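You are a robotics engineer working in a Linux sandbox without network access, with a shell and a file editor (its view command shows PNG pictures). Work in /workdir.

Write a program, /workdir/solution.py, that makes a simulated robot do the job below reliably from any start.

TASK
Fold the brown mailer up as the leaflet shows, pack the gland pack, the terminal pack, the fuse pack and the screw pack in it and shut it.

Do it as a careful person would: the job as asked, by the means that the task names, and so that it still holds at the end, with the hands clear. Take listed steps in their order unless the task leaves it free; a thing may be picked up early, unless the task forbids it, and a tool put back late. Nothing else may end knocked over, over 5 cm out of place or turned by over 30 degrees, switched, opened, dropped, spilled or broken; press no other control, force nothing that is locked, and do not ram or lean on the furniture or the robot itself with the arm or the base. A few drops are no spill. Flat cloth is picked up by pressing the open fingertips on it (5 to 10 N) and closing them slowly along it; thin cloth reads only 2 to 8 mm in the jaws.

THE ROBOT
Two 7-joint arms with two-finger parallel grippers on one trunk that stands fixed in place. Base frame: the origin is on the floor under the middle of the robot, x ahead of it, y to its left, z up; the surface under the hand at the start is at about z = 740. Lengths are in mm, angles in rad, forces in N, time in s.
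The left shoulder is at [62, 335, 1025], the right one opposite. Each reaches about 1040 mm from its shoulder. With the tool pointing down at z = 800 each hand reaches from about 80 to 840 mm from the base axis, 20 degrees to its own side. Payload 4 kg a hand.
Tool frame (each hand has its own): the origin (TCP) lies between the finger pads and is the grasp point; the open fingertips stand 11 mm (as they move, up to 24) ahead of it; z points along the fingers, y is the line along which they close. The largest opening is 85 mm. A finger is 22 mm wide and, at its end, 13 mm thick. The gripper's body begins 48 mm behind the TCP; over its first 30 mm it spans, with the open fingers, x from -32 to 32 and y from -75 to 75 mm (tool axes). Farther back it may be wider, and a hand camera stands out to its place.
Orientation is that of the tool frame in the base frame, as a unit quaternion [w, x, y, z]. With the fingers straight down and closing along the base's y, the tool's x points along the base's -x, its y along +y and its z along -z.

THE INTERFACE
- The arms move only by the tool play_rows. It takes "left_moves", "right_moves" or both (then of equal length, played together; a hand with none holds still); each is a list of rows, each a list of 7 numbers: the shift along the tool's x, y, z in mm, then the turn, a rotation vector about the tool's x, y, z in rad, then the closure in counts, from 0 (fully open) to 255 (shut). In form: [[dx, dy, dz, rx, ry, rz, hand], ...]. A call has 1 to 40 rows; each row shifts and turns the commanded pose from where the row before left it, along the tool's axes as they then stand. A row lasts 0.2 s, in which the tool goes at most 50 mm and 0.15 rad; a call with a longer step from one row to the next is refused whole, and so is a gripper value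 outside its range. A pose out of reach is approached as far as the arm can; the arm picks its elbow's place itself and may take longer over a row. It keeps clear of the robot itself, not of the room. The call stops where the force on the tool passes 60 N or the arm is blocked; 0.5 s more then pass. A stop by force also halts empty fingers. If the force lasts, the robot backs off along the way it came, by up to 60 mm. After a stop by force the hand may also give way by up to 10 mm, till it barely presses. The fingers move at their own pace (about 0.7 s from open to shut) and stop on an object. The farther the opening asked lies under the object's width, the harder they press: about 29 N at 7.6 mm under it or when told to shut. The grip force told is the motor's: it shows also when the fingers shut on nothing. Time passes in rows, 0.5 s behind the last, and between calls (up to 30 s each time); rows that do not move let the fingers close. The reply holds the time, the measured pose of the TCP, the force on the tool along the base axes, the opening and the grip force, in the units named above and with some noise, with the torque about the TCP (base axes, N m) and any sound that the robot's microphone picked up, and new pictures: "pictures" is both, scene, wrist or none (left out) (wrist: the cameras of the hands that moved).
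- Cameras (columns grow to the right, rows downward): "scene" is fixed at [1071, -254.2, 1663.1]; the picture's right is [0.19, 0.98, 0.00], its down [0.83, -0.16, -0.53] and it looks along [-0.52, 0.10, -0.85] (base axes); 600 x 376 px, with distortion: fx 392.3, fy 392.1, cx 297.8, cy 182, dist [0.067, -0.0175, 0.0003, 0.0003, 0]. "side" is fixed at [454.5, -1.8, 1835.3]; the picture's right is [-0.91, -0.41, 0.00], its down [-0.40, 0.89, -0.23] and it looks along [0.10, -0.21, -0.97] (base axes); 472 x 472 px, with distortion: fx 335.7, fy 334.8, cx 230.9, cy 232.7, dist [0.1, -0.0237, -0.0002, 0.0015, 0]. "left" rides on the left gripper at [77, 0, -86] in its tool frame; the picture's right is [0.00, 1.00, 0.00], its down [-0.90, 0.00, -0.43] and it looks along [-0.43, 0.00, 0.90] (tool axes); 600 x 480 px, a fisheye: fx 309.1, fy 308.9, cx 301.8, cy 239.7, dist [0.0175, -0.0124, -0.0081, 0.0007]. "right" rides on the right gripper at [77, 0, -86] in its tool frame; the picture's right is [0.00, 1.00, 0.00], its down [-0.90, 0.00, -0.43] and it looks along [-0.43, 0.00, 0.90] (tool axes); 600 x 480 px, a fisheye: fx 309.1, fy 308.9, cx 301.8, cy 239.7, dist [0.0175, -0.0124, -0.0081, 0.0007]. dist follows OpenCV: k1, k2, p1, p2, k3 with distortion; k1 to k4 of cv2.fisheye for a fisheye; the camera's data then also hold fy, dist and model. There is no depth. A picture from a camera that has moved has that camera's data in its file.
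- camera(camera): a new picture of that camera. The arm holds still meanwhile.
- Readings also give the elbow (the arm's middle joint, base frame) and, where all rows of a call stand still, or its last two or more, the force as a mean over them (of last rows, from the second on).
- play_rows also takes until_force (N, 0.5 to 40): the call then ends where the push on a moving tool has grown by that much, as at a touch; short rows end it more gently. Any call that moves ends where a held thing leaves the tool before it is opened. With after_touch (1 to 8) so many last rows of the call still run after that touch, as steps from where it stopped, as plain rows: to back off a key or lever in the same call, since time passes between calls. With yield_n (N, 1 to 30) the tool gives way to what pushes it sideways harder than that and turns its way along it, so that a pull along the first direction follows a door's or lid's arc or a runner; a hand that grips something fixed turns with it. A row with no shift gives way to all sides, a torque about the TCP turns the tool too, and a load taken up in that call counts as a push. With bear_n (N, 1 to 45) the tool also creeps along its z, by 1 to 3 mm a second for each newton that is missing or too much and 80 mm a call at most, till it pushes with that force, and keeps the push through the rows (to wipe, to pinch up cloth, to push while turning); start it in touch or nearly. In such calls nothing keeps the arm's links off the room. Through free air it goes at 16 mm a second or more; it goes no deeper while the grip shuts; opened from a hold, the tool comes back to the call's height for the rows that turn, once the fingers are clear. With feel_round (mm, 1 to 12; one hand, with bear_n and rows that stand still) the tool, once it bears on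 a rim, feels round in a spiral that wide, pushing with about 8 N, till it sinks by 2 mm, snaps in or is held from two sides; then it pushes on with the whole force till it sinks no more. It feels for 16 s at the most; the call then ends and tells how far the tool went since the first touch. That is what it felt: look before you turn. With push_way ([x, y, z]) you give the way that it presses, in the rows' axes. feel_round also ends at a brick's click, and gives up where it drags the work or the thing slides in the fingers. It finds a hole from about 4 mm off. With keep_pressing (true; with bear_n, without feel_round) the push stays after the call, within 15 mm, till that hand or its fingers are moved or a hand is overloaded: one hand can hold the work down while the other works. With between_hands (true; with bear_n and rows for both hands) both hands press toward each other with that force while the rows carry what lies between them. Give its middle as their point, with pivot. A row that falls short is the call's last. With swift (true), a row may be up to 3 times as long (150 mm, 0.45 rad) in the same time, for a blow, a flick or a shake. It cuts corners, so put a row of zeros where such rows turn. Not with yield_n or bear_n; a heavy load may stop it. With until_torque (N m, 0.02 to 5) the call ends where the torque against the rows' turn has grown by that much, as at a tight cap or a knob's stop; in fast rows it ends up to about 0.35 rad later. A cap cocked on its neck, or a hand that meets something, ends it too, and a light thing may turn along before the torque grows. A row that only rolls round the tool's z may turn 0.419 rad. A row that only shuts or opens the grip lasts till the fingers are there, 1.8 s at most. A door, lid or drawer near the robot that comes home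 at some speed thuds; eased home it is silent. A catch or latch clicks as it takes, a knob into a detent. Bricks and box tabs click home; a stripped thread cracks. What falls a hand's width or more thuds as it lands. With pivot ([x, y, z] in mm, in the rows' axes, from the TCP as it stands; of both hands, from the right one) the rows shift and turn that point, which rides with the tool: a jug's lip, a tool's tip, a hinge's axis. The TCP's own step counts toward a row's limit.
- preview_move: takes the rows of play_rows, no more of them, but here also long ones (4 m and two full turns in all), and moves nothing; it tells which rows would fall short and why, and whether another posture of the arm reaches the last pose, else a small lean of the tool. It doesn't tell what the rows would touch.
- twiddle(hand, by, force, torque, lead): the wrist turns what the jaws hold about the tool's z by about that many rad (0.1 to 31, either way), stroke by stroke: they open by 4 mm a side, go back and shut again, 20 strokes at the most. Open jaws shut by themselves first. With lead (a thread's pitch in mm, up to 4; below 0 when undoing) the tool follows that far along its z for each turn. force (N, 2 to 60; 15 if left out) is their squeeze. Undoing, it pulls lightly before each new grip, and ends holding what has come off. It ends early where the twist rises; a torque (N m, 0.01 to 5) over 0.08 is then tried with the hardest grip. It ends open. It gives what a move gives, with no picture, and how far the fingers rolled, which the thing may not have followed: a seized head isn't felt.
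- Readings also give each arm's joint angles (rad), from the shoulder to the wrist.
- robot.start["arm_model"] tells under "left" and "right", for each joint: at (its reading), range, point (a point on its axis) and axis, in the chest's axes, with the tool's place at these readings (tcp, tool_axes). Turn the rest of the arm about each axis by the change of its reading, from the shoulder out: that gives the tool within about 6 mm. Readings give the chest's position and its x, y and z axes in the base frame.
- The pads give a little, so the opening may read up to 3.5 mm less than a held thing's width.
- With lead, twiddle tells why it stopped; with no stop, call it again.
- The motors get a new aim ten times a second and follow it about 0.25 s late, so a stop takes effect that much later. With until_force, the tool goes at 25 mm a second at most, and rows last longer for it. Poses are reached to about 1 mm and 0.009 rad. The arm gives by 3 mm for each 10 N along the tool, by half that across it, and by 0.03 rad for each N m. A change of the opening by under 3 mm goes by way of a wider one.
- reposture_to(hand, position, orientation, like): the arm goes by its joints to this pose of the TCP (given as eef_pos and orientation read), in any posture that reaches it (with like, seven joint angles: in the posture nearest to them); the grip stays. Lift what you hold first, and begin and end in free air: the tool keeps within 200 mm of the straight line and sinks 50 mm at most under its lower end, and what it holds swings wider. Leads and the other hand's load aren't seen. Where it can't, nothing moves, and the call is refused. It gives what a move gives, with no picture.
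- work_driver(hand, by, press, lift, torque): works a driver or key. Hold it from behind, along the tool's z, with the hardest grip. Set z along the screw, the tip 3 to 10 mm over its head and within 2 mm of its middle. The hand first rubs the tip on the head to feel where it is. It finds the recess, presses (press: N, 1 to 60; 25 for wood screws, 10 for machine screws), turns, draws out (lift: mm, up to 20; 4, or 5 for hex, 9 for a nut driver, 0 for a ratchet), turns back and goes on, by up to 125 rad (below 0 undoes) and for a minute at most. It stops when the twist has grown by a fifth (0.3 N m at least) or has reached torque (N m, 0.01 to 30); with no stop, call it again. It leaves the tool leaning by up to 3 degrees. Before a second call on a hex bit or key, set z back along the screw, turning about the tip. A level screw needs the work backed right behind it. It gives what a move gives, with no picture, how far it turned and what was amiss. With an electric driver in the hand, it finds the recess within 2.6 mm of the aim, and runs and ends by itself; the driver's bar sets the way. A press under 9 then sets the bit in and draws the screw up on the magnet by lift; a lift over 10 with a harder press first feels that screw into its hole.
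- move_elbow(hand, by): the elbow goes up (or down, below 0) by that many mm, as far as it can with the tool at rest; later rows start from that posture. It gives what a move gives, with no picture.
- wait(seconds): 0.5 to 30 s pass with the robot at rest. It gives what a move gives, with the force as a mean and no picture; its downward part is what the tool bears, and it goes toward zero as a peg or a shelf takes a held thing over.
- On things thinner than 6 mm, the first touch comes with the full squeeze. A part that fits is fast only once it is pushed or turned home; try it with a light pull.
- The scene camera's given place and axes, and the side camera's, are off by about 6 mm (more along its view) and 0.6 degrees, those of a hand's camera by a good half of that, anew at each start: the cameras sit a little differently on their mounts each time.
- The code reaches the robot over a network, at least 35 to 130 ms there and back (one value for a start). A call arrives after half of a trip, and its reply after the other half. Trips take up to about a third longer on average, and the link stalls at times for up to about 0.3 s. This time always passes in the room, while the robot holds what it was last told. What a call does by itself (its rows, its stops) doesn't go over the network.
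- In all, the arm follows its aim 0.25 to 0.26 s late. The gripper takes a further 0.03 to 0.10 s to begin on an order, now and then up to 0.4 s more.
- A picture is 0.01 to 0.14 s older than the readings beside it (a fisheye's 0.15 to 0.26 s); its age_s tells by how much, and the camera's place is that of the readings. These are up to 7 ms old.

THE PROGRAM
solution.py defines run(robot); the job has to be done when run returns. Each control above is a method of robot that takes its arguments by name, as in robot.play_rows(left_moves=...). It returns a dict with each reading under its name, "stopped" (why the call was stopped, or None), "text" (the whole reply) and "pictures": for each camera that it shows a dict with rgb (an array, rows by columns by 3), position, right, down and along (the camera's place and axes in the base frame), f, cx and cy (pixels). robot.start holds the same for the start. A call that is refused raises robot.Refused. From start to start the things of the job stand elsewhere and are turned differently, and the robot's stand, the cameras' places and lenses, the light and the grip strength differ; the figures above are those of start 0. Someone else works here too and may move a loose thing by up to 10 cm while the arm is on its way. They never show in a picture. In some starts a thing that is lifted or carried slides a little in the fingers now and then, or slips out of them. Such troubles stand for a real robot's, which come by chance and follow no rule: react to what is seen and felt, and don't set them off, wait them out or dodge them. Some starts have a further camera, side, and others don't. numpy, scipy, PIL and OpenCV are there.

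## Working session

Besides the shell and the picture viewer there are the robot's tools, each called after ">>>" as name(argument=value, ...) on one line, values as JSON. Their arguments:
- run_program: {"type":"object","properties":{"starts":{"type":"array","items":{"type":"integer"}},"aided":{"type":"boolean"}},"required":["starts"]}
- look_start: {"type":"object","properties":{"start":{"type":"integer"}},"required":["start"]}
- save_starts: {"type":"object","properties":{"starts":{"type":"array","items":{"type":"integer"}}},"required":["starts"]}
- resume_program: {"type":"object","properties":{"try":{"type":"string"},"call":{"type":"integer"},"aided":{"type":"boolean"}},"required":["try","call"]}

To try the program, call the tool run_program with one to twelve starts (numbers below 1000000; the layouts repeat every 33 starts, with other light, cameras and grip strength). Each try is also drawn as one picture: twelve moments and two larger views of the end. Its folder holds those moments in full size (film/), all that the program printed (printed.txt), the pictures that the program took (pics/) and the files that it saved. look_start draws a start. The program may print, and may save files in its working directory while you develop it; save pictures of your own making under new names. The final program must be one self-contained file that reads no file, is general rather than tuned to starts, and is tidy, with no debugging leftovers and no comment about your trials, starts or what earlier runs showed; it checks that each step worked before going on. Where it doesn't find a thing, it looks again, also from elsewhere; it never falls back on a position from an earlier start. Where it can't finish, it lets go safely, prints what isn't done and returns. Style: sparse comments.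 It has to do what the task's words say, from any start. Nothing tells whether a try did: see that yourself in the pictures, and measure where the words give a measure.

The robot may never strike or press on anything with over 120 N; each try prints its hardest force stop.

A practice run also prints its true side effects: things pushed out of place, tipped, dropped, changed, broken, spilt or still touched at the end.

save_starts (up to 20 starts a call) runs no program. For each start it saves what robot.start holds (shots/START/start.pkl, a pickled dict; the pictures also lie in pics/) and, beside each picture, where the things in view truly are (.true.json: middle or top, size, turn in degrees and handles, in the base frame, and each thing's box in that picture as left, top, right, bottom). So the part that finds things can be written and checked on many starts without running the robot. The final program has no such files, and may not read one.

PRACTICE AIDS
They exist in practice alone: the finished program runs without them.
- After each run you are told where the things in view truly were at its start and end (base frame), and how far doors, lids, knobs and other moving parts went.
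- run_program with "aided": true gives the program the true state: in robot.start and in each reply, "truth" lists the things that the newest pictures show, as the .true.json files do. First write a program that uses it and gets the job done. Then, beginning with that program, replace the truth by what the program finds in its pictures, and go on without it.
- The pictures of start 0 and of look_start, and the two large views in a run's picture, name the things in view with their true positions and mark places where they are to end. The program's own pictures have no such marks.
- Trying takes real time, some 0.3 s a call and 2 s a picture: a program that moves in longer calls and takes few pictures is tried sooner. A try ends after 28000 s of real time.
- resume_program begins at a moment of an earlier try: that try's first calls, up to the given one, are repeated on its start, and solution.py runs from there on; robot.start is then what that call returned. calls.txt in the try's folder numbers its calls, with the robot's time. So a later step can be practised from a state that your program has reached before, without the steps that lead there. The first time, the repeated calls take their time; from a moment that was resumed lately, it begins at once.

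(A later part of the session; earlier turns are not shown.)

```bash
cd /workdir && sed -n 1,260p src/e_job.py
```

```text
HOME = np.array([503.0, 0, 90])
NOOK = np.array([171.3, 75.6, 0])
OUTLINE = spread((0, 0, 0), {}, {name: rim[0][::3] for name, rim in RIMS.items()})[:, :2]
HOLDS = {name: points for name in PANELS if len(points := within(PANELS[name][3], 9, 17))}


def outline(place):
    return OUTLINE @ rz(place[2])[:2, :2].T + place[:2]


class Job:
    def __init__(self, robot):
        self.arms, self.eyes = Arms(robot), Eyes(robot)
        self.folder = Folder(self.arms)
        self.place, self.folds = self.eyes.find_blank(self.eyes.first), {}
        self.packs, self.packed, self.fumbled = {}, [], set()

    @property
    def place(self):
        return np.r_[self.folder.centre[:2], self.folder.yaw]

    @place.setter
    def place(self, place):
        self.folder.centre, self.folder.yaw = np.r_[place[:2], TABLE], place[2]

    def attempt(self, step, *args):
        """Whether a step went through; if not, the hands let go."""
        try:
            step(*args)
            return True
        except Trouble as trouble:
            self.folder.show("AGAIN " + str(trouble))
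            self.let_go()
            return False

    def let_go(self):
        arms = self.arms
        with suppress(Trouble):
            arms.move({h: [arms.pose(h) + (counts(min(85, arms.opening(h) + 8)),)] for h in HANDS}, hold=3)
        for h in HANDS:
            p, R = arms.pose(h)
            if p[2] < 940:
                with suppress(Trouble):
                    p = p - 70 * R[:, 2]
                    arms.go(h, (p, R), (np.r_[min(p[0], 600), p[1], 1000], R), step=30)
            arms.unflip(h)

    def rest(self, *sides):
        self.arms.move({HAND[s]: [(np.array([450.0, s * 340, 960]), tool(0), OPEN)] for s in sides})
        for s in sides:
            self.arms.unflip(HAND[s])

    def unwind(self):
        """Rolls the wrists from their stops to the middle of their range."""
        arms, paths = self.arms, {}
        for s, h in HAND.items():
            p, R = np.array([480.0, s * 260, 1010]), arms.pose(h)[1]
            paths[h] = [(p, R), (p, R @ rz(-90 * s * np.sign(arms.last[h + "_joint angles"][6]))), (p, tool(0))]
        arms.move(paths, turn=0.149)
        for h in HANDS:
            arms.unflip(h)
        arms.raise_elbows()

    def survey(self):
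        """Looks the table over with the hands rolled both ways, which also shows how the cameras sit."""
        arms, eyes, (x, y, _), views = self.arms, self.eyes, self.place, []
        spot = {s: np.array([np.clip(x, 470, 560), np.clip(y, -80, 80) + s * 190, 980]) for s in SIDES}
        for az in (-85, 85):
            arms.move({HAND[s]: [(spot[s], tool(0), OPEN)] for s in SIDES}, turn=0.149)
            arms.move({HAND[s]: [(spot[s], tool(s * az))] for s in SIDES}, turn=0.149, hold=2)
            views += eyes.look(*HANDS)
        views += eyes.look(*eyes.fixed)
        self.place = eyes.find_blank(views)
        self.room = Room(views, self.place)
        self.leaflet = eyes.find_leaflet(views, [(self.room.stand + 20, y, 0) for y in (-120, 120)])
        self.place = eyes.fit(views, self.place, {}, {}, calibrate=not self.caught())[0]; self.report("survey")
        self.room = Room(views, self.place); log("ROOM", self.room.edge, self.room.ends, self.room.stand, self.room.overlap(outline(self.place)).max().round())
        self.spot_packs(views)

    def caught(self):
        depth, across = self.on_leaflet(outline(self.place)).T
        log("DEPTH %.0f" % depth[abs(across) < 220].max(), I(self.leaflet), I(self.place))
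        return depth[abs(across) < 220].max() > -3

    def spot_packs(self, views):
        allowed = self.room.open(15)
        for pack in PACKS:
            near, score = self.eyes.spot_pack(views, pack, allowed)
            if score > 0.6 and pack not in self.packed:
                self.packs[pack] = near
                allowed = allowed & (cdist(SPOTS, [near])[:, 0] > 40)
        log("SPOT", *self.packs.values())

    def others(self, pack):
        return np.array([at for name, at in self.packs.items() if name != pack] + [(0, 0)])

    def side_of(self, pack):
        """Each hand takes the two packs that lie nearer to it, as long as it reaches them."""
        ys = {name: self.packs.get(name, (0, 0))[1] for name in PACKS}
        left = ys[pack] > 0 if abs(ys[pack]) > 150 else pack in sorted(ys, key=ys.get)[2:]
        return 1 if left else -1

    def look_round(self):
        self.rest(*SIDES)
        self.arms.move({HAND[s]: [(np.array([480.0, s * 330, 1060]), tool(0))] for s in SIDES}, hold=2)
        self.spot_packs(self.eyes.look(*HANDS, *self.eyes.fixed))

    def hover(self, hand, spot):
        self.arms.go(hand, reaching(hand, (*spot, TABLE + 120), 0, OPEN_TIP) + (OPEN,), hold=2)
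        return self.eyes.look(hand)[0]

    def lay_flat(self, hand, pack, view, place):
        """Lays a pack that has come to stand on its side or end down again, label up. Tells whether it stood."""
        length, width, thickness = PACKS[pack]
        height = feel_height(self.arms, hand, *place, thickness + 7); log("HEIGHT %.1f" % height)
        if height < thickness + 11:
            return False
        size = (length, thickness, width) if height < (length + width) / 2 else (width, thickness, length)
        x, y, yaw = self.eyes.fit_pack(view, pack, place[:2], size)[0]
        face = np.array([[(0.5, a, z) for a in np.linspace(-0.4, 0.4, 20)] for z in np.linspace(0.15, 0.85, 12)]) * (thickness, size[0], size[2])

        def printed(facing):
            view = self.hover(hand, (x - 60, y) + 110 * rz(facing)[:2, 0]); log("FACE", I((x, y, facing)), view.sample(view.light, face @ rz(facing).T + (x, y, TABLE)).std(1).mean())
            return view.sample(view.light, face @ rz(facing).T + (x, y, TABLE)).std(1).mean()

        tip_over(self.arms, hand, x, y, max((yaw - 90, yaw + 90), key=printed), size)
        return True

    def sight(self, hand, pack):
        """Hovers over a pack till it is seen to lie flat and right below."""
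        for _ in range(7):
            if pack in self.packs:
                aim = self.packs[pack]
                view = self.hover(hand, aim)
                allowed = self.room.open(0) & (cdist(SPOTS, [aim])[:, 0] < 150) & (cdist(SPOTS, self.others(pack)).min(1) > 36)
                near, score = self.eyes.spot_pack([view], pack, allowed)
                place, misfit = self.eyes.fit_pack(view, pack, near, PACKS[pack]); self.report_pack(pack, place, score, misfit)
                if score > 0.15 and misfit < (0.45 if pack in self.fumbled else 0.35):
                    self.packs[pack] = place[:2]
                    if np.linalg.norm(place[:2] - aim) < 30 and not (pack in self.fumbled and self.lay_flat(hand, pack, view, place)):
                        self.fumbled.add(pack)
                        return place
                    continue
            self.look_round()
        self.fumbled.add(pack)
        raise Trouble(f"the {pack} wasn't found")

    def legs(self):
        """The way to slide the flat sheet home: for each leg, the nooks to hold it by and the places it passes."""
        (x, y, yaw), room, legs = self.place, self.room, []
        off = wrap(yaw - HOME[2])
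        for goal in (0,) if abs(off) < 98 else (90 * np.sign(off), 0):
            nook = NOOK * (1, 1 if wrap((off + goal) / 2, 180) < 0 else -1, 1)
            path = []
            for yaw in HOME[2] + np.linspace(off, goal, int(abs(goal - off) / 7) + 2):
                nearest = room.edge + max(100, 24 + abs((rz(yaw) @ nook)[0]))
                farthest = room.stand - 25 - outline(np.r_[0, 0, yaw])[:, 0].max()
                path.append(np.r_[min(max(HOME[0], nearest), farthest), HOME[1], yaw])
            start = np.r_[x, y, path[0][2]]
            legs.append((nook, [start, np.r_[min(x, path[0][0]), start[1:]], *path]))
            (x, y, _), off = path[-1], goal
        return legs

    def in_the_way(self, points, margin=0):
        """Which of the points the sheet would sweep over, or the hands as they fold it."""
        places = [place for _, path in self.legs() for a, b in zip(path, path[1:]) for place in np.linspace(a, b, 4)]
        swept = cKDTree(np.vstack([outline(place) for place in places])).query(points, distance_upper_bound=90)[0] < 55 + margin
        x, y = abs(points - HOME[:2]).T - margin
        return swept | (points[:, 0] < HOME[0] + 180 + margin) & (y < 340) | (x < 85) & (y < 460)

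    def park(self, pack):
        side = self.side_of(pack)
        hand = HAND[side]
        self.rest(-side)
        (x, y, yaw), others = self.sight(hand, pack), self.others(pack)

        def elbow_room(grip):
            reach = rz(grip.azimuth(yaw))[:2, 1] * (grip.width / 2 + 20)
            return min(65, cdist([(x, y) + reach, (x, y) - reach], others).min())

        spots = SPOTS[self.room.open(60) & (cdist(SPOTS, others).min(1) > 115) & (cdist(SPOTS, [SHOULDER[hand][:2]])[:, 0] < 675)]
        spots = spots[~self.in_the_way(spots, 22)]
        if not len(spots):
            raise Trouble(f"there is no room to set the {pack} aside")
        spot = spots[cdist(spots, [(600, side * 450), (x, y)]).dot((1, 0.4)).argmin()]
        grip = max((Grip(hand, pack, across) for across in (True, False)), key=elbow_room)
        grip.pick(self.arms, x, y, yaw, 35)
        grip.put(self.arms, *spot)
        self.packs[pack] = spot
        self.fumbled.remove(pack)

    def misplaced(self, pack):
        if pack not in self.packs:
            return True
        at = self.packs[pack][None]
        return self.in_the_way(at)[0] or cdist(at, self.others(pack)).min() < 92

    def slide(self):
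        """Slides the sheet along the next leg, with a fingertip in each of two opposite nooks of its outline."""
        arms, (nook, path) = self.arms, self.legs()[0]
        facing = wrap((path[0][2] + path[-1][2]) / 2, 180)

        def poses(place, height, gap=0, squeeze=0):
            Q, found = rz(place[2]), {}
            for corner in (nook, -nook):
                hand = HAND[1 if (Q @ corner)[1] > 0 else -1]
                point = np.r_[place[:2], TABLE + height] + Q @ (corner + gap * np.sign(corner))
                p, R = reaching(hand, point, wrap(place[2] - facing, 180) + facing, TIP)
                found[hand] = p + arms.give(hand, -squeeze * Q @ corner / np.linalg.norm(corner), R), R, SHUT
            return found

        def through(*stops, **options):
            arms.move({h: [poses(*stop)[h] for stop in stops] for h in HANDS}, **options)

        through((path[0], 80, 12))
        arms.raise_elbows()
        through((path[0], 30, 12), hold=2)
        self.glance(*HANDS)
        shift = np.r_[self.place[:2] - path[0][:2], wrap(self.place[2] - path[0][2])]
        if np.any(abs(shift) > (35, 35, 12)):
            return through((path[0], 120, 12))
        path[0] = path[0] + shift
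        through((path[0], 8, 12), (path[0], -3.5, 12), step=9); self.folder.show("down")
        through((path[0], -3.5, 0, 4), step=5, hold=1); self.folder.show("squeeze")
        if max(arms.pose(h)[0][2] + TIP * arms.pose(h)[1][2, 2] - poses(path[0], 0)[h][0][2] - TIP * arms.aim[h][1][2, 2] for h in HANDS) < 1.6:
            through(*[(place, -3.5, 0, 4) for place in path], step=22, hold=2); self.folder.show("carried")
            self.place = path[0] = path[-1]
        through((path[0], -1), (path[0], -1, 4), (path[0], 120, 6), step=20)

    def glance(self, *cameras):
        views = self.eyes.look(*self.eyes.fixed, *cameras)
        self.place = self.eyes.fit(views, self.eyes.find_blank(views), {}, {})[0]; self.report("glance")

    def on_leaflet(self, points):
        """The points as depth past the leaflet's foot and place along it."""
        return (points - self.leaflet[:2]) @ rz(self.leaflet[2])[:2, :2]

    def leverage(self):
        """Where to hold the sheet and where to push the leaflet, so that the caught part is twisted out.
        Gives the holding hand's side, the two places and the length of the push."""
        def caught_of(names, slack):
            rim = self.on_leaflet(spread(self.place, {}, {name: RIMS[name][0] for name in names}, names)[:, :2])
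            return rim[(abs(rim[:, 1]) < 225) & (rim[:, 0] > -slack)]

        def wrist(side, points, azimuth, length):
            return np.linalg.norm(points + length * np.transpose(cs(azimuth)) - SHOULDER[HAND[side]][:2], axis=1)

        caught, wings = caught_of(PANELS, 14), caught_of([("wing", s) for s in SIDES], 6)
        caught = caught[caught[:, 0] > min(-4, caught[:, 0].max() - 8)]
        holds, options = spread(self.place, {}, HOLDS, HOLDS)[:, :2], []
        for end, across, side in product(SIDES, range(-198, 199, 18), SIDES):
            pivot, push = end * (end * caught[:, 1]).min(), self.leaflet[:2] + across * rz(self.leaflet[2])[:2, 1]
            length, heading = np.linalg.norm(push - holds, axis=1), np.degrees(np.arctan2(*(push - holds).T[::-1]))
            slant, _ = cs(heading - self.leaflet[2])
            stroke = np.clip(738 - wrist(-side, push, heading + 180 + side * 30, 257), 0, 125)
            gain = end * (across - pivot) * slant - 2 * ((caught - (0, pivot)) @ rz(end * 25)[:2, :2].T)[:, 0].max()
            gain += 150 * (len(wings) and end * (wings[:, 1].mean() - pivot) > 30)
            fit = (length > 245) & (slant > 0.92) & (stroke > 25) & (wrist(side, holds, heading + side * 45, 85) < 705)
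```

```bash
cd /workdir && sed -n 260,480p src/e_job.py; cat src/z_dev.py; cat e_main.py; cat mk.py; cat mkfinal.py
```

```text
            fit = (length > 245) & (slant > 0.92) & (stroke > 25) & (wrist(side, holds, heading + side * 45, 85) < 705)
            options += [(score, side, hold, push, way) for score, hold, way in zip((gain + 0.8 * stroke)[fit], holds[fit], stroke[fit])]
        if not options:
            raise Lost("the sheet is caught in the leaflet, out of reach")
        best = max(options, key=lambda option: option[0]); log("LEVER", I(self.leaflet), "depth %.0f from %.0f to %.0f" % (caught[:, 0].max(), caught[:, 1].min(), caught[:, 1].max()), "score %.0f" % best[0], best[1], I(best[2]), I(best[3]), round(best[4]))
        return best[1:]

    def pry(self):
        """Holds the sheet down and pushes the leaflet away from it, with no more force than it takes."""
        arms, (side, hold, push, stroke) = self.arms, self.leverage()
        holder, pusher, heading = HAND[side], HAND[-side], np.degrees(np.arctan2(*(push - hold)[::-1]))
        way, aside = rz(heading)[:, 0], -side * rz(heading)[:, 1]

        def holding(height, force=(0, 0, 0)):
            R = tool(heading + side * 50, 16, heading + side * 45)
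            return np.r_[hold, TABLE + height] - R @ (11, 0, TIP) + arms.give(holder, np.array(force), R), R, SHUT

        def pushing(by, height=28, force=0, out=0):
            R = tool(heading + side * 25, 56, heading + 180 + side * 30)
            return np.r_[push, TABLE + height] + by * way + out * aside - R[:, 2] * TIP + arms.give(pusher, force * (way - (0, 0, 0.35)), R), R, SHUT

        arms.move({holder: [holding(110)], pusher: [(np.array([540.0, push[1] - side * 250, 980]), tool(0), OPEN)]}, hold=1)
        x, y, yaw = self.place
        self.glance(*HANDS)
        hold, push = (self.place[:2] + rz(self.place[2] - yaw)[:2, :2] @ (point - (x, y)) for point in (hold, push))
        arms.go(holder, holding(15))
        arms.go(holder, holding(4, (0, 0, -10)), step=10)
        arms.bear(holder, 40, (0, 0, -1), 5, keep_pressing=True); self.folder.show("held")
        arms.go(pusher, pushing(-60, 110, out=60), pushing(-25))
        for force in (15, 22, 27, 32, 36, *[40] * 8):
            arms.bear(pusher, force, way + (0, 0, 0.1), 6)
            gone = way @ (arms.pose(pusher)[0] - pushing(0)[0])
            log("push %.0f at %.0f t%.1f" % (force, gone, arms.last["time_s"]), I(arms.force(pusher)), I(arms.force(holder)), I(arms.pose(holder)[0]), truth(arms.last) and (truth(arms.last)["centre"], truth(arms.last)["yaw"]))
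            if gone > stroke - 15:
                break
        self.folder.show("pushed")
        self.let_go()

    def free_sheet(self):
        self.unwind()
        self.survey()
        for _ in range(4):
            if self.caught():
                self.attempt(self.pry)
                self.survey()
        if self.caught():
            raise Trouble("the sheet is stuck fast under the leaflet")

    def bring_home(self):
        for _ in range(14):
            off = np.r_[self.place[:2] - HOME[:2], wrap(self.place[2] - HOME[2])]
            if any(map(self.misplaced, PACKS)):
                for pack in filter(self.misplaced, PACKS):
                    any(self.attempt(self.park, pack) for _ in range(3))
            elif np.any(abs(off - (2, 0, 0)) > (6, 12, 2.5)):
                self.attempt(self.slide)
            else:
                return
            self.survey()
        raise Trouble("the sheet couldn't be brought before the robot")

    def look(self, hinges=(), sides=SIDES):
        """Finds the mailer anew, and the folds of those hinges that may be far from where they should be."""
        f, eyes = self.folder, self.eyes
        doubt = {name: 3 for name in ("front", "back", "lid") if name in self.folds} | dict.fromkeys(hinges, 8)
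        for post in ((215, -60, 230), (270, -90, 290)):
            self.arms.move({HAND[s]: [f.pose(s, post, az=OUT, lean=20) + (OPEN,)] for s in sides}, hold=2)
            views = eyes.look(*[HAND[s] for s in sides], *eyes.fixed)
            self.place, self.folds, agreeing = eyes.fit(views, *eyes.match(views, self.place, self.folds, hinges), doubt, reaches=(8, 5, 4, 3)); self.report("look")
            if agreeing > 260:
                return views
        raise Lost("the mailer doesn't lie as it should")

    def fold(self, what, act, goals, slack, sides=SIDES):
        """Does a step till the hinges are seen to stand at their goals."""
        for _ in range(3):
            self.seen, self.folds = self.folds, self.folds | goals
            try:
                act()
                self.look(slack, sides)
            except Trouble as trouble:
                self.folder.show("AGAIN " + str(trouble))
                self.let_go()
                self.look(slack)
                continue
            if all(abs(self.folds[name] - goals[name]) < slack[name] for name in slack):
                return
            self.folder.show("AGAIN " + what)
        raise Trouble(f"the {what} didn't fold")

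    def raise_front(self):
        self.look()
        self.fold("front wall", lambda: self.folder.front_wall(160), {"front": 87, ("front ear", 1): -12, ("front ear", -1): -12}, {"front": 9})

    def raise_back(self):
        self.fold("back wall", lambda: self.folder.back_wall(162), {"back": 92, "lid": 5}, {"back": 11})

    def fold_ears(self, s):
        def act():
            f.hold_front(-s)
            if self.seen["back"] + self.seen["lid"] > 98:
                f.lean_back(s)
            f.ears(s, 160)
            f.free_front(-s)

        f, ears = self.folder, [("front ear", s), ("back ear", s)]
        self.fold("ears", act, dict.fromkeys(ears, 90) | {"back": 82}, dict.fromkeys(ears, 30) | {"back": 30})

    def roll_side(self, s):
        def act():
            clicks = self.arms.clicks
            f.hold_front(-s)
            if max(self.seen.get(wall, 0) for wall in walls) > 20:
                f.flatten_side(s)
            f.prop_back(s)
            f.side_wall(s)
            f.lock_side(s)
            f.seat_side(s, clicks)
            f.free_front(-s)

        f, walls = self.folder, [("outer", s), ("top", s), ("inner", s)]
        self.fold("side wall", act, dict.fromkeys(walls, 90) | {"back": 86}, dict(zip(walls, (10, 35, 35))))

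    def slots(self):
        order = sorted(PACKS, key=lambda pack: -self.packs[pack][1])
        pairs = {s: sorted(order[::s][:2], key=lambda pack: -s * PACKS[pack][0]) for s in SIDES}
        return [(pairs[s][i], s, min(76 - PACKS[pairs[s][i]][0] / 2, 45), row * (3.5 + PACKS[pairs[s][i]][1] / 2)) for i, row in enumerate((1, -1)) for s in SIDES]

    def make_room(self, pack, side):
        """Keeps the mailer in the middle, unless the hand needs that room to pick up a pack."""
        y = side * np.clip(side * self.packs[pack][1] - 250, -160, 0)
        if abs(y - self.place[1]) > 25:
            self.rest(side)
            self.folder.drag(-side, y)
            self.look()

    def stow(self, pack, side, u, v):
        hand = HAND[side]
        self.make_room(pack, side)
        self.rest(-side)
        grip = Grip(hand, pack, off=max(v - 14, 0))
        grip.pick(self.arms, *self.sight(hand, pack), 80)
        grip.stow(self.folder, side, u, v)

    def holds(self, pack):
        """Whether the pack shows in the mailer; if not, it is looked for."""
        views, (length, width, height) = self.look()[:2], PACKS[pack]
        floor = plane(np.arange(-84, 85, 4), np.arange(-52, 53, 4), height + 3) @ rz(self.place[2]).T + (*self.place[:2], 0)
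        log("HOLDS", pack, I([view.sample(view.coloured(pack), floor).sum() * 16 / length / width for view in views]))
        if max(view.sample(view.coloured(pack), floor).sum() for view in views) * 16 > 0.5 * length * width:
            return True
        self.look_round()
        return np.all(abs((self.packs[pack] - self.place[:2]) @ rz(self.place[2])[:2, :2]) < (90, 55))

    def fill(self):
        self.look_round()
        for pack, *slot in self.slots():
            for _ in range(5):
                self.attempt(self.stow, pack, *slot)
                if self.holds(pack):
                    self.packed.append(pack)
                    del self.packs[pack]
                    break
            else:
                raise Trouble(f"the {pack} didn't get in")

    def fold_wings(self):
        def act():
            f.both(lambda s: [f.pose(s, (190, 0, 230), az=OUT, lean=12)])
            self.arms.raise_elbows()
            f.wings()
            f.lower_lid(1)

        f, wings = self.folder, [("wing", s) for s in SIDES]
        self.fold("wings", act, dict.fromkeys(wings, 88) | {"back": 91, "lid": 65}, dict.fromkeys(wings, 25) | {"lid": 20}, [1])

    def shut(self):
        def act():
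            f.tuck(1)
            f.tuck_in(1)
            f.press_lid(1)

        f = self.folder
        self.fold("lid", act, {"back": 86, "lid": 93, "tuck": 86}, {"lid": 6, "tuck": 20})
        self.rest(*SIDES)

    def steps(self):
        return [("free the sheet", self.free_sheet),
                ("lay the sheet before the robot", self.bring_home),
                ("raise the front wall", self.raise_front),
                ("raise the back wall", self.raise_back),
                ("fold the left ears in", lambda: self.fold_ears(1)),
                ("fold the right ears in", lambda: self.fold_ears(-1)),
                ("lock the right side wall", lambda: self.roll_side(-1)),
                ("lock the left side wall", lambda: self.roll_side(1)),
                ("put the packs in", self.fill),
                ("fold the wings", self.fold_wings),
                ("shut the lid", self.shut)]


def run(robot):
    job = Job(robot)
    steps = job.steps()
    for i, (_, step) in enumerate(steps):
        try:
            step()
        except (Trouble, Lost, robot.Refused) as trouble:
            print(f"Stopped: {trouble}. Not done: {', '.join(name for name, _ in steps[i:])}.")
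            with suppress(robot.Refused):
                job.let_go()
            return
    print("The mailer is folded, packed and shut.")


import time, pickle, base64
np.set_printoptions(suppress=True, precision=1, linewidth=220)
SHORT = {'front wall': 'F', 'back wall': 'B', 'lid': 'L', 'tuck flap': 'T'}
def short(n):
    n = n[13:]
    return SHORT.get(n) or n[0] + ''.join(w[0].upper() for w in n.split()[1:])
def angles(r): return {short(t['name']): t['now'] for t in r.get('truth', []) if 'now' in t}
def truth(r, name='brown mailer'):
    for t in r.get('truth', []):
        if t['name'] == name: return t
I=lambda a: '('+' '.join('%.1f'%x for x in a)+')'
def log(*a): print(*a, file=open('log.txt', 'a'))
def show(f, tag):
    r = f.arms.last; m = truth(r)
    ex = [l[:90] for l in r['text'].split('\n') if not l.startswith(('left', 'right', 'chest', 'time_s', 'stopped', 'stops so', 'pictures'))]
    tag.startswith('AGAIN') and print(tag[:110], 't%.0f' % r['time_s']); log(tag, 't%.0f' % r['time_s'], ' '.join('%s=%.0f' % kv for kv in sorted(angles(r).items()) if abs(kv[1]) > 0.9), '|',
          m and '%d,%d,%d y%d t%d' % (*m['centre'], m['yaw'], m['tilt']), *[x for s in SIDES for x in ('|', I(f.where(s)), I(f.felt(s)))], *ex)
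def both_(*a): log(*a); print(*a)
Folder.show = show
SEEN = {}
def look(self, *cameras):
    out = []
    for camera in cameras:
        r = self.robot.camera(camera=camera); out.append(View(camera, r['pictures'][camera], self))
        SEEN.update({t['name']: t for t in r.get('truth', [])})
    return out
Eyes.look = look
def nick(n): return {'front':'F','back':'B','lid':'L','tuck':'T'}.get(n) or ('l' if n[1]>0 else 'r')+{'front ear':'FE','back ear':'BE','wing':'W','outer':'OW','top':'WT','inner':'IW'}[n[0]]
def report(j, tag):
    m = SEEN.get('brown mailer'); d = j.eyes.debug
    log('SEE', tag, 't%.0f' % j.arms.last['time_s'], I(j.place), m and 'err '+I([*(j.place[:2]-m['centre'][:2]), wrap(j.place[2]-m['yaw'])]), 'n%d res%.2f u%s' % (len(d[1]), np.median(abs(d[1])), I(d[2][:3])),
        ' '.join('%s=%.0f' % (nick(k), v) for k, v in j.folds.items() if v != round(v)), '| true', ' '.join('%s=%.0f' % kv for kv in sorted(angles({'truth': SEEN.values()}).items()) if abs(kv[1]) > 0.9))
    SEEN.clear()
def report_pack(j, pack, place, score, misfit):
    m = SEEN.get(pack)
    log('PACK', pack[0], 't%.0f' % j.arms.last['time_s'], I(place), m and 'err '+I([*(place[:2]-m['centre'][:2]), wrap(place[2]-m['yaw'], 180)]), 'score %.2f misfit %.2f' % (score, misfit))
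    SEEN.clear()
Job.report, Job.report_pack = report, report_pack
def mark(j, name):
    a, e = j.arms, j.eyes
    st = dict(job={k: v for k, v in vars(j).items() if k not in ('arms', 'eyes', 'folder', 'room')}, room=vars(j.room) if hasattr(j, 'room') else {}, aim=a.aim, grip=a.grip, place=j.place, mounts=e.mounts, table=e.table, fixed=e.fixed, model=a.model)
    print('@', name, a.last['time_s'], base64.b64encode(pickle.dumps(st)).decode(), file=open('marks.txt', 'a'))
class Spy:
    def __init__(s, robot): s.r = robot; s.start = robot.start; s.Refused = robot.Refused
    def __getattr__(s, name):
        def call(**k):
            r = getattr(s.r, name)(**k)
            if name != 'camera':
                print(name, '%.1f' % r['time_s'], *[x for h in HANDS for x in ('|', np.int32(r[h + '_eef_pos']), ' '.join('%.2f' % q for q in r[h + '_joint angles']), 'o%.1f' % r[h + '_opening'])], r['stopped'] or '',
                      *[l[:200] for l in r['text'].split('\n') if not l.startswith(('left', 'right', 'chest', 'time_s', 'stopped', 'stops so', 'pictures'))], file=open('joints.txt', 'a'))
            return r
        return call
def run(robot):
    robot = Spy(robot)
    names = [n for n, _ in STAGES]; first = 0
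    if RESUME:
        first = names.index(RESUME[0]); st = pickle.loads(base64.b64decode(RESUME[1]))
        j = Job.__new__(Job); j.arms = a = Arms(robot); j.seen = {}; j.eyes = e = Eyes.__new__(Eyes); j.folder = Folder(a); e.robot = robot
        j.room = Room.__new__(Room); vars(j.room).update(st.get('room', {})); vars(j).update(st['job']); a.aim, a.grip, a.model, j.place, e.mounts, e.table, e.fixed = (st[k] for k in ('aim', 'grip', 'model', 'place', 'mounts', 'table', 'fixed'))
        for h in HANDS:
            if np.linalg.norm(a.aim[h][0] - a.pose(h)[0]) > 40: a.aim[h], a.grip[h] = a.pose(h), counts(min(85, a.opening(h)))
    else: j = Job(robot)
    try:
        for n, fn in STAGES[first:]:
            mark(j, n); log('--', n)
            if n == STOP: break
            fn(j)
        else: mark(j, 'end')
        print('reached', n)
    except (Trouble, Lost, robot.Refused) as e:
        both_('TROUBLE in', n, e); j.folder.show('at'); log(j.arms.last['left_joint angles'], j.arms.last['right_joint angles'])
STAGES=[('free',Job.free_sheet),('home',Job.bring_home),('front',Job.raise_front),('back',Job.raise_back),('ears1',lambda j:j.fold_ears(1)),('ears2',lambda j:j.fold_ears(-1)),
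('side1',lambda j:j.roll_side(-1)),('side2',lambda j:j.roll_side(1)),('fill',Job.fill),('wings',Job.fold_wings),('shut',Job.shut)]
import sys,glob
a=sys.argv[1:]; stop=None
if a and a[-1].startswith('stop='): stop=a.pop()[5:]
res=None
if a:
    d='runs/'+a[0] if '_' in a[0] else glob.glob('runs/%03d_*'%int(a[0]))[0]; stage=a[1]; want=a[2] if len(a)>2 else stage
    mf=glob.glob(d+'/**/marks.txt',recursive=True)[0]
    l=[x for x in open(mf) if x.startswith('@ '+want+' ')][-1].split()
    res=(stage,l[3])
    calls=[x.split() for x in open(d+'/calls.txt')]
    print('try',d[5:],'call',[c[0] for c in calls if abs(float(c[1])-float(l[2]))<0.06])
src=''.join(open(f).read() for f in sorted(glob.glob('src/*.py')))+open('e1.py').read()+f'\nRESUME={res!r}\nSTOP={stop!r}\n'
compile(src,'solution.py','exec'); open('solution.py','w').write(src)
import re,glob,sys
src=''.join(open(f).read() for f in sorted(glob.glob('src/[a-y]*.py')))
dbg=r'(?:self\.show|self\.folder\.show|folder\.show|self\.report|self\.report_pack|log)\('
out=[]
for l in src.split('\n'):
    if re.match(r'\s*'+dbg,l) or re.match(r'\s*self\.debug =',l) or l.startswith('FACES ='): continue
    out.append(re.sub(r'; '+dbg+'.*$','',l))
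src='\n'.join(out)
src=re.sub(r'except Trouble as trouble:\n(?![^\n]*trouble)','except Trouble:\n',src)
src='"""Folds the mailer, packs it and shuts it."""\n'+src
for w in ('show(','report',' log(','truth','debug',' I('): assert w not in src,w
compile(src,'solution.py','exec'); open(sys.argv[1] if len(sys.argv)>1 else 'solution.py','w').write(src); print(len(src.split('\n')),'lines')
```

```bash
cd /workdir && sed -i 's/self.seen\["back"\] + self.seen\["lid"\] > 98/self.seen["back"] + self.seen["lid"] > 80/' src/e_job.py && python3 mk.py stop=fill && sed -i 's/self.seen\["back"\] + self.seen\["lid"\] > 80/self.seen["back"] + self.seen["lid"] > 98/' src/e_job.py && grep -n '"lid"\] >' src/e_job.py solution.py
```

```text
src/e_job.py:360:            if self.seen["back"] + self.seen["lid"] > 98:
solution.py:1255:            if self.seen["back"] + self.seen["lid"] > 80:
```

>>> run_program(starts=[97,74,69], aided=true)

```text
start 97: the program ran to its end; ended at 578 s after 315 calls; force stops 0; side effects: none; picture: runs/089_start97/film.png
truly, at the start (base frame, mm): brown mailer middle [574.0, 14.0, 741.0], turned -127.0 degrees; gland pack middle [589.0, 244.0, 751.0], turned -168.0 degrees; brown mailer inside top [577.0, 12.0, 743.0], turned -127.0 degrees; terminal pack middle [640.0, -319.0, 750.0], turned 57.0 degrees; fuse pack middle [479.0, 359.0, 749.0], turned -130.0 degrees; screw pack middle [403.0, -239.0, 749.0], turned 13.0 degrees; brown mailer right inner wall middle [450.0, -149.0, 741.0], turned to 0.0 degrees (shut 90.0, open 0.0); brown mailer left front ear middle [577.0, 173.0, 741.0], turned to -0.0 degrees (shut 90.0, open 0.0); brown mailer right wall top middle [471.0, -121.0, 741.0], turned to 0.0 degrees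 (shut 90.0, open 0.0); brown mailer right outer wall middle [492.0, -93.0, 741.0], turned to 0.0 degrees (shut 90.0, open 0.0); brown mailer front wall middle [498.0, 72.0, 741.0], turned to 0.0 degrees (shut 90.0, open 0.0); brown mailer right back ear middle [571.0, -145.0, 741.0], turned to 0.0 degrees (shut 90.0, open 0.0); brown mailer right front ear middle [421.0, -31.0, 741.0], turned to -0.0 degrees (shut 90.0, open 0.0); brown mailer left outer wall middle [655.0, 121.0, 741.0], turned to 0.0 degrees (shut 90.0, open 0.0); brown mailer left wall top middle [677.0, 149.0, 741.0], turned to 0.0 degrees (shut 90.0, open 0.0); brown mailer left inner wall middle [697.0, 177.0, 741.0], turned to 0.0 degrees (shut 90.0, open 0.0)
truly, at the end (base frame, mm): brown mailer middle [501.0, -6.0, 741.0], turned 91.0 degrees; gland pack middle [611.0, 444.0, 751.0], turned 180.0 degrees; brown mailer inside top [497.0, -7.0, 743.0], turned 91.0 degrees; terminal pack middle [610.0, -444.0, 750.0], turned 0.0 degrees; fuse pack middle [501.0, 486.0, 749.0], turned 180.0 degrees; screw pack middle [504.0, -484.0, 749.0], turned 0.0 degrees; brown mailer left lid wing middle [436.0, -123.0, 868.0], turned to 0.3 degrees (shut 90.0, open 0.0); brown mailer right lid wing middle [432.0, 108.0, 868.0], turned to 1.3 degrees (shut 90.0, open 0.0); brown mailer left wall top middle [503.0, -107.0, 804.0], turned to 93.5 degrees (shut 90.0, open 0.0); brown mailer right wall top middle [499.0, 94.0, 804.0], turned to 92.6 degrees (shut 90.0, open 0.0); brown mailer left front ear middle [540.0, -106.0, 773.0], turned to 89.5 degrees (shut 90.0, open 0.0); brown mailer right front ear middle [536.0, 94.0, 773.0], turned to 89.5 degrees (shut 90.0, open 0.0); brown mailer tuck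 flap middle [435.0, -8.0, 957.0], turned to 0.9 degrees (shut 90.0, open 0.0); brown mailer left outer wall middle [503.0, -110.0, 773.0], turned to 89.6 degrees (shut 90.0, open 0.0); brown mailer right outer wall middle [499.0, 97.0, 773.0], turned to 89.5 degrees (shut 90.0, open 0.0); brown mailer left inner wall middle [503.0, -103.0, 773.0], turned to 85.8 degrees (shut 90.0, open 0.0)
truly, parts that move: brown mailer right inner wall turns from 90 (shut) to 0 (open) degrees: 0 at the start, 0 to 109.3 on the way, 86.7 at the end; brown mailer left front ear turns from 90 (shut) to 0 (open) degrees: -0 at the start, -27.9 to 162.6 on the way, 89.5 at the end; brown mailer right wall top turns from 90 (shut) to 0 (open) degrees: 0 at the start, 0 to 98 on the way, 92.6 at the end; brown mailer right outer wall turns from 90 (shut) to 0 (open) degrees: 0 at the start, 0 to 90.5 on the way, 89.5 at the end; brown mailer front wall turns from 90 (shut) to 0 (open) degrees: 0 at the start, 0 to 147 on the way, 87 at the end; brown mailer right back ear turns from 90 (shut) to 0 (open) degrees: 0 at the start, -33.5 to 154.2 on the way, 89.5 at the end; brown mailer right front ear turns from 90 (shut) to 0 (open) degrees: -0 at the start, -27.9 to 160.5 on the way, 89.5 at the end; brown mailer left outer wall turns from 90 (shut) to 0 (open) degrees: 0 at the start, -0.1 to 90.5 on the way, 89.6 at the end
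AGAIN the left hand fell short by 24 mm and 0 degrees t268
AGAIN the left hand fell short by 24 mm and 0 degrees t291
reached fill

start 74: the program ran to its end; ended at 485 s after 255 calls; force stops 0; side effects: none; picture: runs/089_start74/film.png
truly, at the start (base frame, mm): brown mailer middle [496.0, 71.0, 741.0], turned -30.0 degrees; gland pack middle [365.0, 359.0, 751.0], turned 35.0 degrees; brown mailer inside top [498.0, 75.0, 743.0], turned -30.0 degrees; terminal pack middle [297.0, -158.0, 750.0], turned -53.0 degrees; fuse pack middle [286.0, 269.0, 749.0], turned -122.0 degrees; screw pack middle [324.0, -265.0, 749.0], turned 94.0 degrees; brown mailer left lid wing middle [490.0, 294.0, 741.0], turned to 0.0 degrees (shut 90.0, open 0.0); brown mailer right front ear middle [560.0, -74.0, 741.0], turned to -0.0 degrees (shut 90.0, open 0.0); brown mailer lid middle [590.0, 236.0, 741.0], turned to 0.0 degrees (shut 90.0, open 0.0); brown mailer tuck flap middle [635.0, 314.0, 741.0], turned to -0.0 degrees (shut 90.0, open 0.0); brown mailer left back ear middle [431.0, 217.0, 741.0], turned to 0.0 degrees (shut 90.0, open 0.0); brown mailer front wall middle [448.0, -11.0, 741.0], turned to 0.0 degrees (shut 90.0, open 0.0); brown mailer right outer wall middle [613.0, 4.0, 741.0], turned to 0.0 degrees (shut 90.0, open 0.0); brown mailer right wall top middle [643.0, -13.0, 741.0], turned to 0.0 degrees (shut 90.0, open 0.0); brown mailer back wall middle [543.0, 154.0, 741.0], turned to -0.0 degrees (shut 90.0, open 0.0); brown mailer right inner wall middle [673.0, -30.0, 741.0], turned to 0.0 degrees (shut 90.0, open 0.0)
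truly, at the end (base frame, mm): brown mailer middle [506.0, -4.0, 741.0], turned 89.0 degrees; gland pack middle [365.0, 359.0, 751.0], turned 35.0 degrees; brown mailer inside top [502.0, -4.0, 743.0], turned 89.0 degrees; terminal pack middle [609.0, -445.0, 750.0], turned 2.0 degrees; fuse pack middle [609.0, 451.0, 749.0], turned -180.0 degrees; screw pack middle [499.0, -484.0, 749.0], turned 179.0 degrees; brown mailer left lid wing middle [439.0, -119.0, 868.0], turned to 0.6 degrees (shut 90.0, open 0.0); brown mailer right lid wing middle [443.0, 112.0, 868.0], turned to 1.2 degrees (shut 90.0, open 0.0); brown mailer left wall top middle [505.0, -105.0, 804.0], turned to 93.7 degrees (shut 90.0, open 0.0); brown mailer right wall top middle [508.0, 96.0, 804.0], turned to 93.2 degrees (shut 90.0, open 0.0); brown mailer left front ear middle [541.0, -105.0, 773.0], turned to 89.5 degrees (shut 90.0, open 0.0); brown mailer right front ear middle [545.0, 95.0, 773.0], turned to 89.5 degrees (shut 90.0, open 0.0); brown mailer left outer wall middle [505.0, -108.0, 773.0], turned to 89.6 degrees (shut 90.0, open 0.0); brown mailer tuck flap middle [444.0, -3.0, 957.0], turned to 0.7 degrees (shut 90.0, open 0.0); brown mailer right outer wall middle [508.0, 99.0, 773.0], turned to 89.6 degrees (shut 90.0, open 0.0); brown mailer left inner wall middle [505.0, -101.0, 773.0], turned to 85.6 degrees (shut 90.0, open 0.0)
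truly, parts that move: brown mailer left lid wing turns from 90 (shut) to 0 (open) degrees: 0 at the start, 0 to 0.6 on the way, 0.6 at the end; brown mailer right front ear turns from 90 (shut) to 0 (open) degrees: -0 at the start, -27.9 to 162.5 on the way, 89.5 at the end; brown mailer lid turns from 90 (shut) to 0 (open) degrees: 0 at the start, 0 to 19.3 on the way, 5.8 at the end; brown mailer tuck flap turns from 90 (shut) to 0 (open) degrees: -0 at the start, -0 to 4.9 on the way, 0.7 at the end; brown mailer left back ear turns from 90 (shut) to 0 (open) degrees: 0 at the start, -32.1 to 155.3 on the way, 89.5 at the end; brown mailer front wall turns from 90 (shut) to 0 (open) degrees: 0 at the start, 0 to 147 on the way, 87.3 at the end; brown mailer right outer wall turns from 90 (shut) to 0 (open) degrees: 0 at the start, 0 to 90.5 on the way, 89.6 at the end; brown mailer right wall top turns from 90 (shut) to 0 (open) degrees: 0 at the start, 0 to 98.2 on the way, 93.2 at the end
reached fill

start 69: the program ran to its end; ended at 506 s after 267 calls; force stops 0; side effects: none; picture: runs/089_start69/film.png
truly, at the start (base frame, mm): brown mailer middle [646.0, 28.0, 741.0], turned 69.0 degrees; gland pack middle [510.0, 340.0, 751.0], turned -74.0 degrees; brown mailer inside top [643.0, 30.0, 743.0], turned 69.0 degrees; terminal pack middle [452.0, -148.0, 750.0], turned 83.0 degrees; fuse pack middle [432.0, 310.0, 749.0], turned -66.0 degrees; screw pack middle [481.0, -269.0, 749.0], turned 9.0 degrees; brown mailer left inner wall middle [572.0, -162.0, 741.0], turned to 0.0 degrees (shut 90.0, open 0.0); brown mailer left wall top middle [585.0, -130.0, 741.0], turned to 0.0 degrees (shut 90.0, open 0.0); brown mailer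 left outer wall middle [597.0, -98.0, 741.0], turned to 0.0 degrees (shut 90.0, open 0.0); brown mailer left back ear middle [512.0, -57.0, 741.0], turned to 0.0 degrees (shut 90.0, open 0.0); brown mailer left front ear middle [687.0, -126.0, 741.0], turned to -0.0 degrees (shut 90.0, open 0.0); brown mailer left lid wing middle [427.0, -10.0, 741.0], turned to 0.0 degrees (shut 90.0, open 0.0); brown mailer tuck flap middle [386.0, 130.0, 741.0], turned to -0.0 degrees (shut 90.0, open 0.0); brown mailer lid middle [470.0, 97.0, 741.0], turned to 0.0 degrees (shut 90.0, open 0.0); brown mailer right lid wing middle [511.0, 205.0, 741.0], turned to 0.0 degrees (shut 90.0, open 0.0); brown mailer back wall middle [557.0, 63.0, 741.0], turned to -0.0 degrees (shut 90.0, open 0.0)
truly, at the end (base frame, mm): brown mailer middle [508.0, 7.0, 741.0], turned 91.0 degrees; gland pack middle [608.0, 446.0, 751.0], turned -90.0 degrees; brown mailer inside top [504.0, 7.0, 743.0], turned 91.0 degrees; terminal pack middle [611.0, -442.0, 750.0], turned 0.0 degrees; fuse pack middle [499.0, 485.0, 749.0], turned 0.0 degrees; screw pack middle [499.0, -483.0, 749.0], turned 0.0 degrees; brown mailer left lid wing middle [445.0, -110.0, 868.0], turned to 0.2 degrees (shut 90.0, open 0.0); brown mailer right lid wing middle [443.0, 121.0, 868.0], turned to 0.2 degrees (shut 90.0, open 0.0); brown mailer left wall top middle [509.0, -94.0, 805.0], turned to 88.0 degrees (shut 90.0, open 0.0); brown mailer right wall top middle [507.0, 107.0, 804.0], turned to 93.7 degrees (shut 90.0, open 0.0); brown mailer left front ear middle [546.0, -93.0, 773.0], turned to 89.5 degrees (shut 90.0, open 0.0); brown mailer right front ear middle [544.0, 107.0, 773.0], turned to 89.5 degrees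 (shut 90.0, open 0.0); brown mailer tuck flap middle [448.0, 6.0, 957.0], turned to 0.8 degrees (shut 90.0, open 0.0); brown mailer left outer wall middle [509.0, -97.0, 773.0], turned to 89.5 degrees (shut 90.0, open 0.0); brown mailer right outer wall middle [507.0, 110.0, 773.0], turned to 89.6 degrees (shut 90.0, open 0.0); brown mailer left inner wall middle [509.0, -90.0, 774.0], turned to 91.3 degrees (shut 90.0, open 0.0)
truly, parts that move: brown mailer left inner wall turns from 90 (shut) to 0 (open) degrees: 0 at the start, 0 to 109.8 on the way, 91.3 at the end; brown mailer left wall top turns from 90 (shut) to 0 (open) degrees: 0 at the start, -0.4 to 98.7 on the way, 88 at the end; brown mailer left outer wall turns from 90 (shut) to 0 (open) degrees: 0 at the start, -0.4 to 90.5 on the way, 89.5 at the end; brown mailer left back ear turns from 90 (shut) to 0 (open) degrees: 0 at the start, -51.2 to 156 on the way, 89.5 at the end; brown mailer left front ear turns from 90 (shut) to 0 (open) degrees: -0 at the start, -27.9 to 160.8 on the way, 89.5 at the end; brown mailer left lid wing turns from 90 (shut) to 0 (open) degrees: 0 at the start, 0 to 0.2 on the way, 0.2 at the end; brown mailer tuck flap turns from 90 (shut) to 0 (open) degrees: -0 at the start, -0 to 4.8 on the way, 0.8 at the end; brown mailer lid turns from 90 (shut) to 0 (open) degrees: 0 at the start, 0 to 16.6 on the way, 3.5 at the end
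reached fill
```

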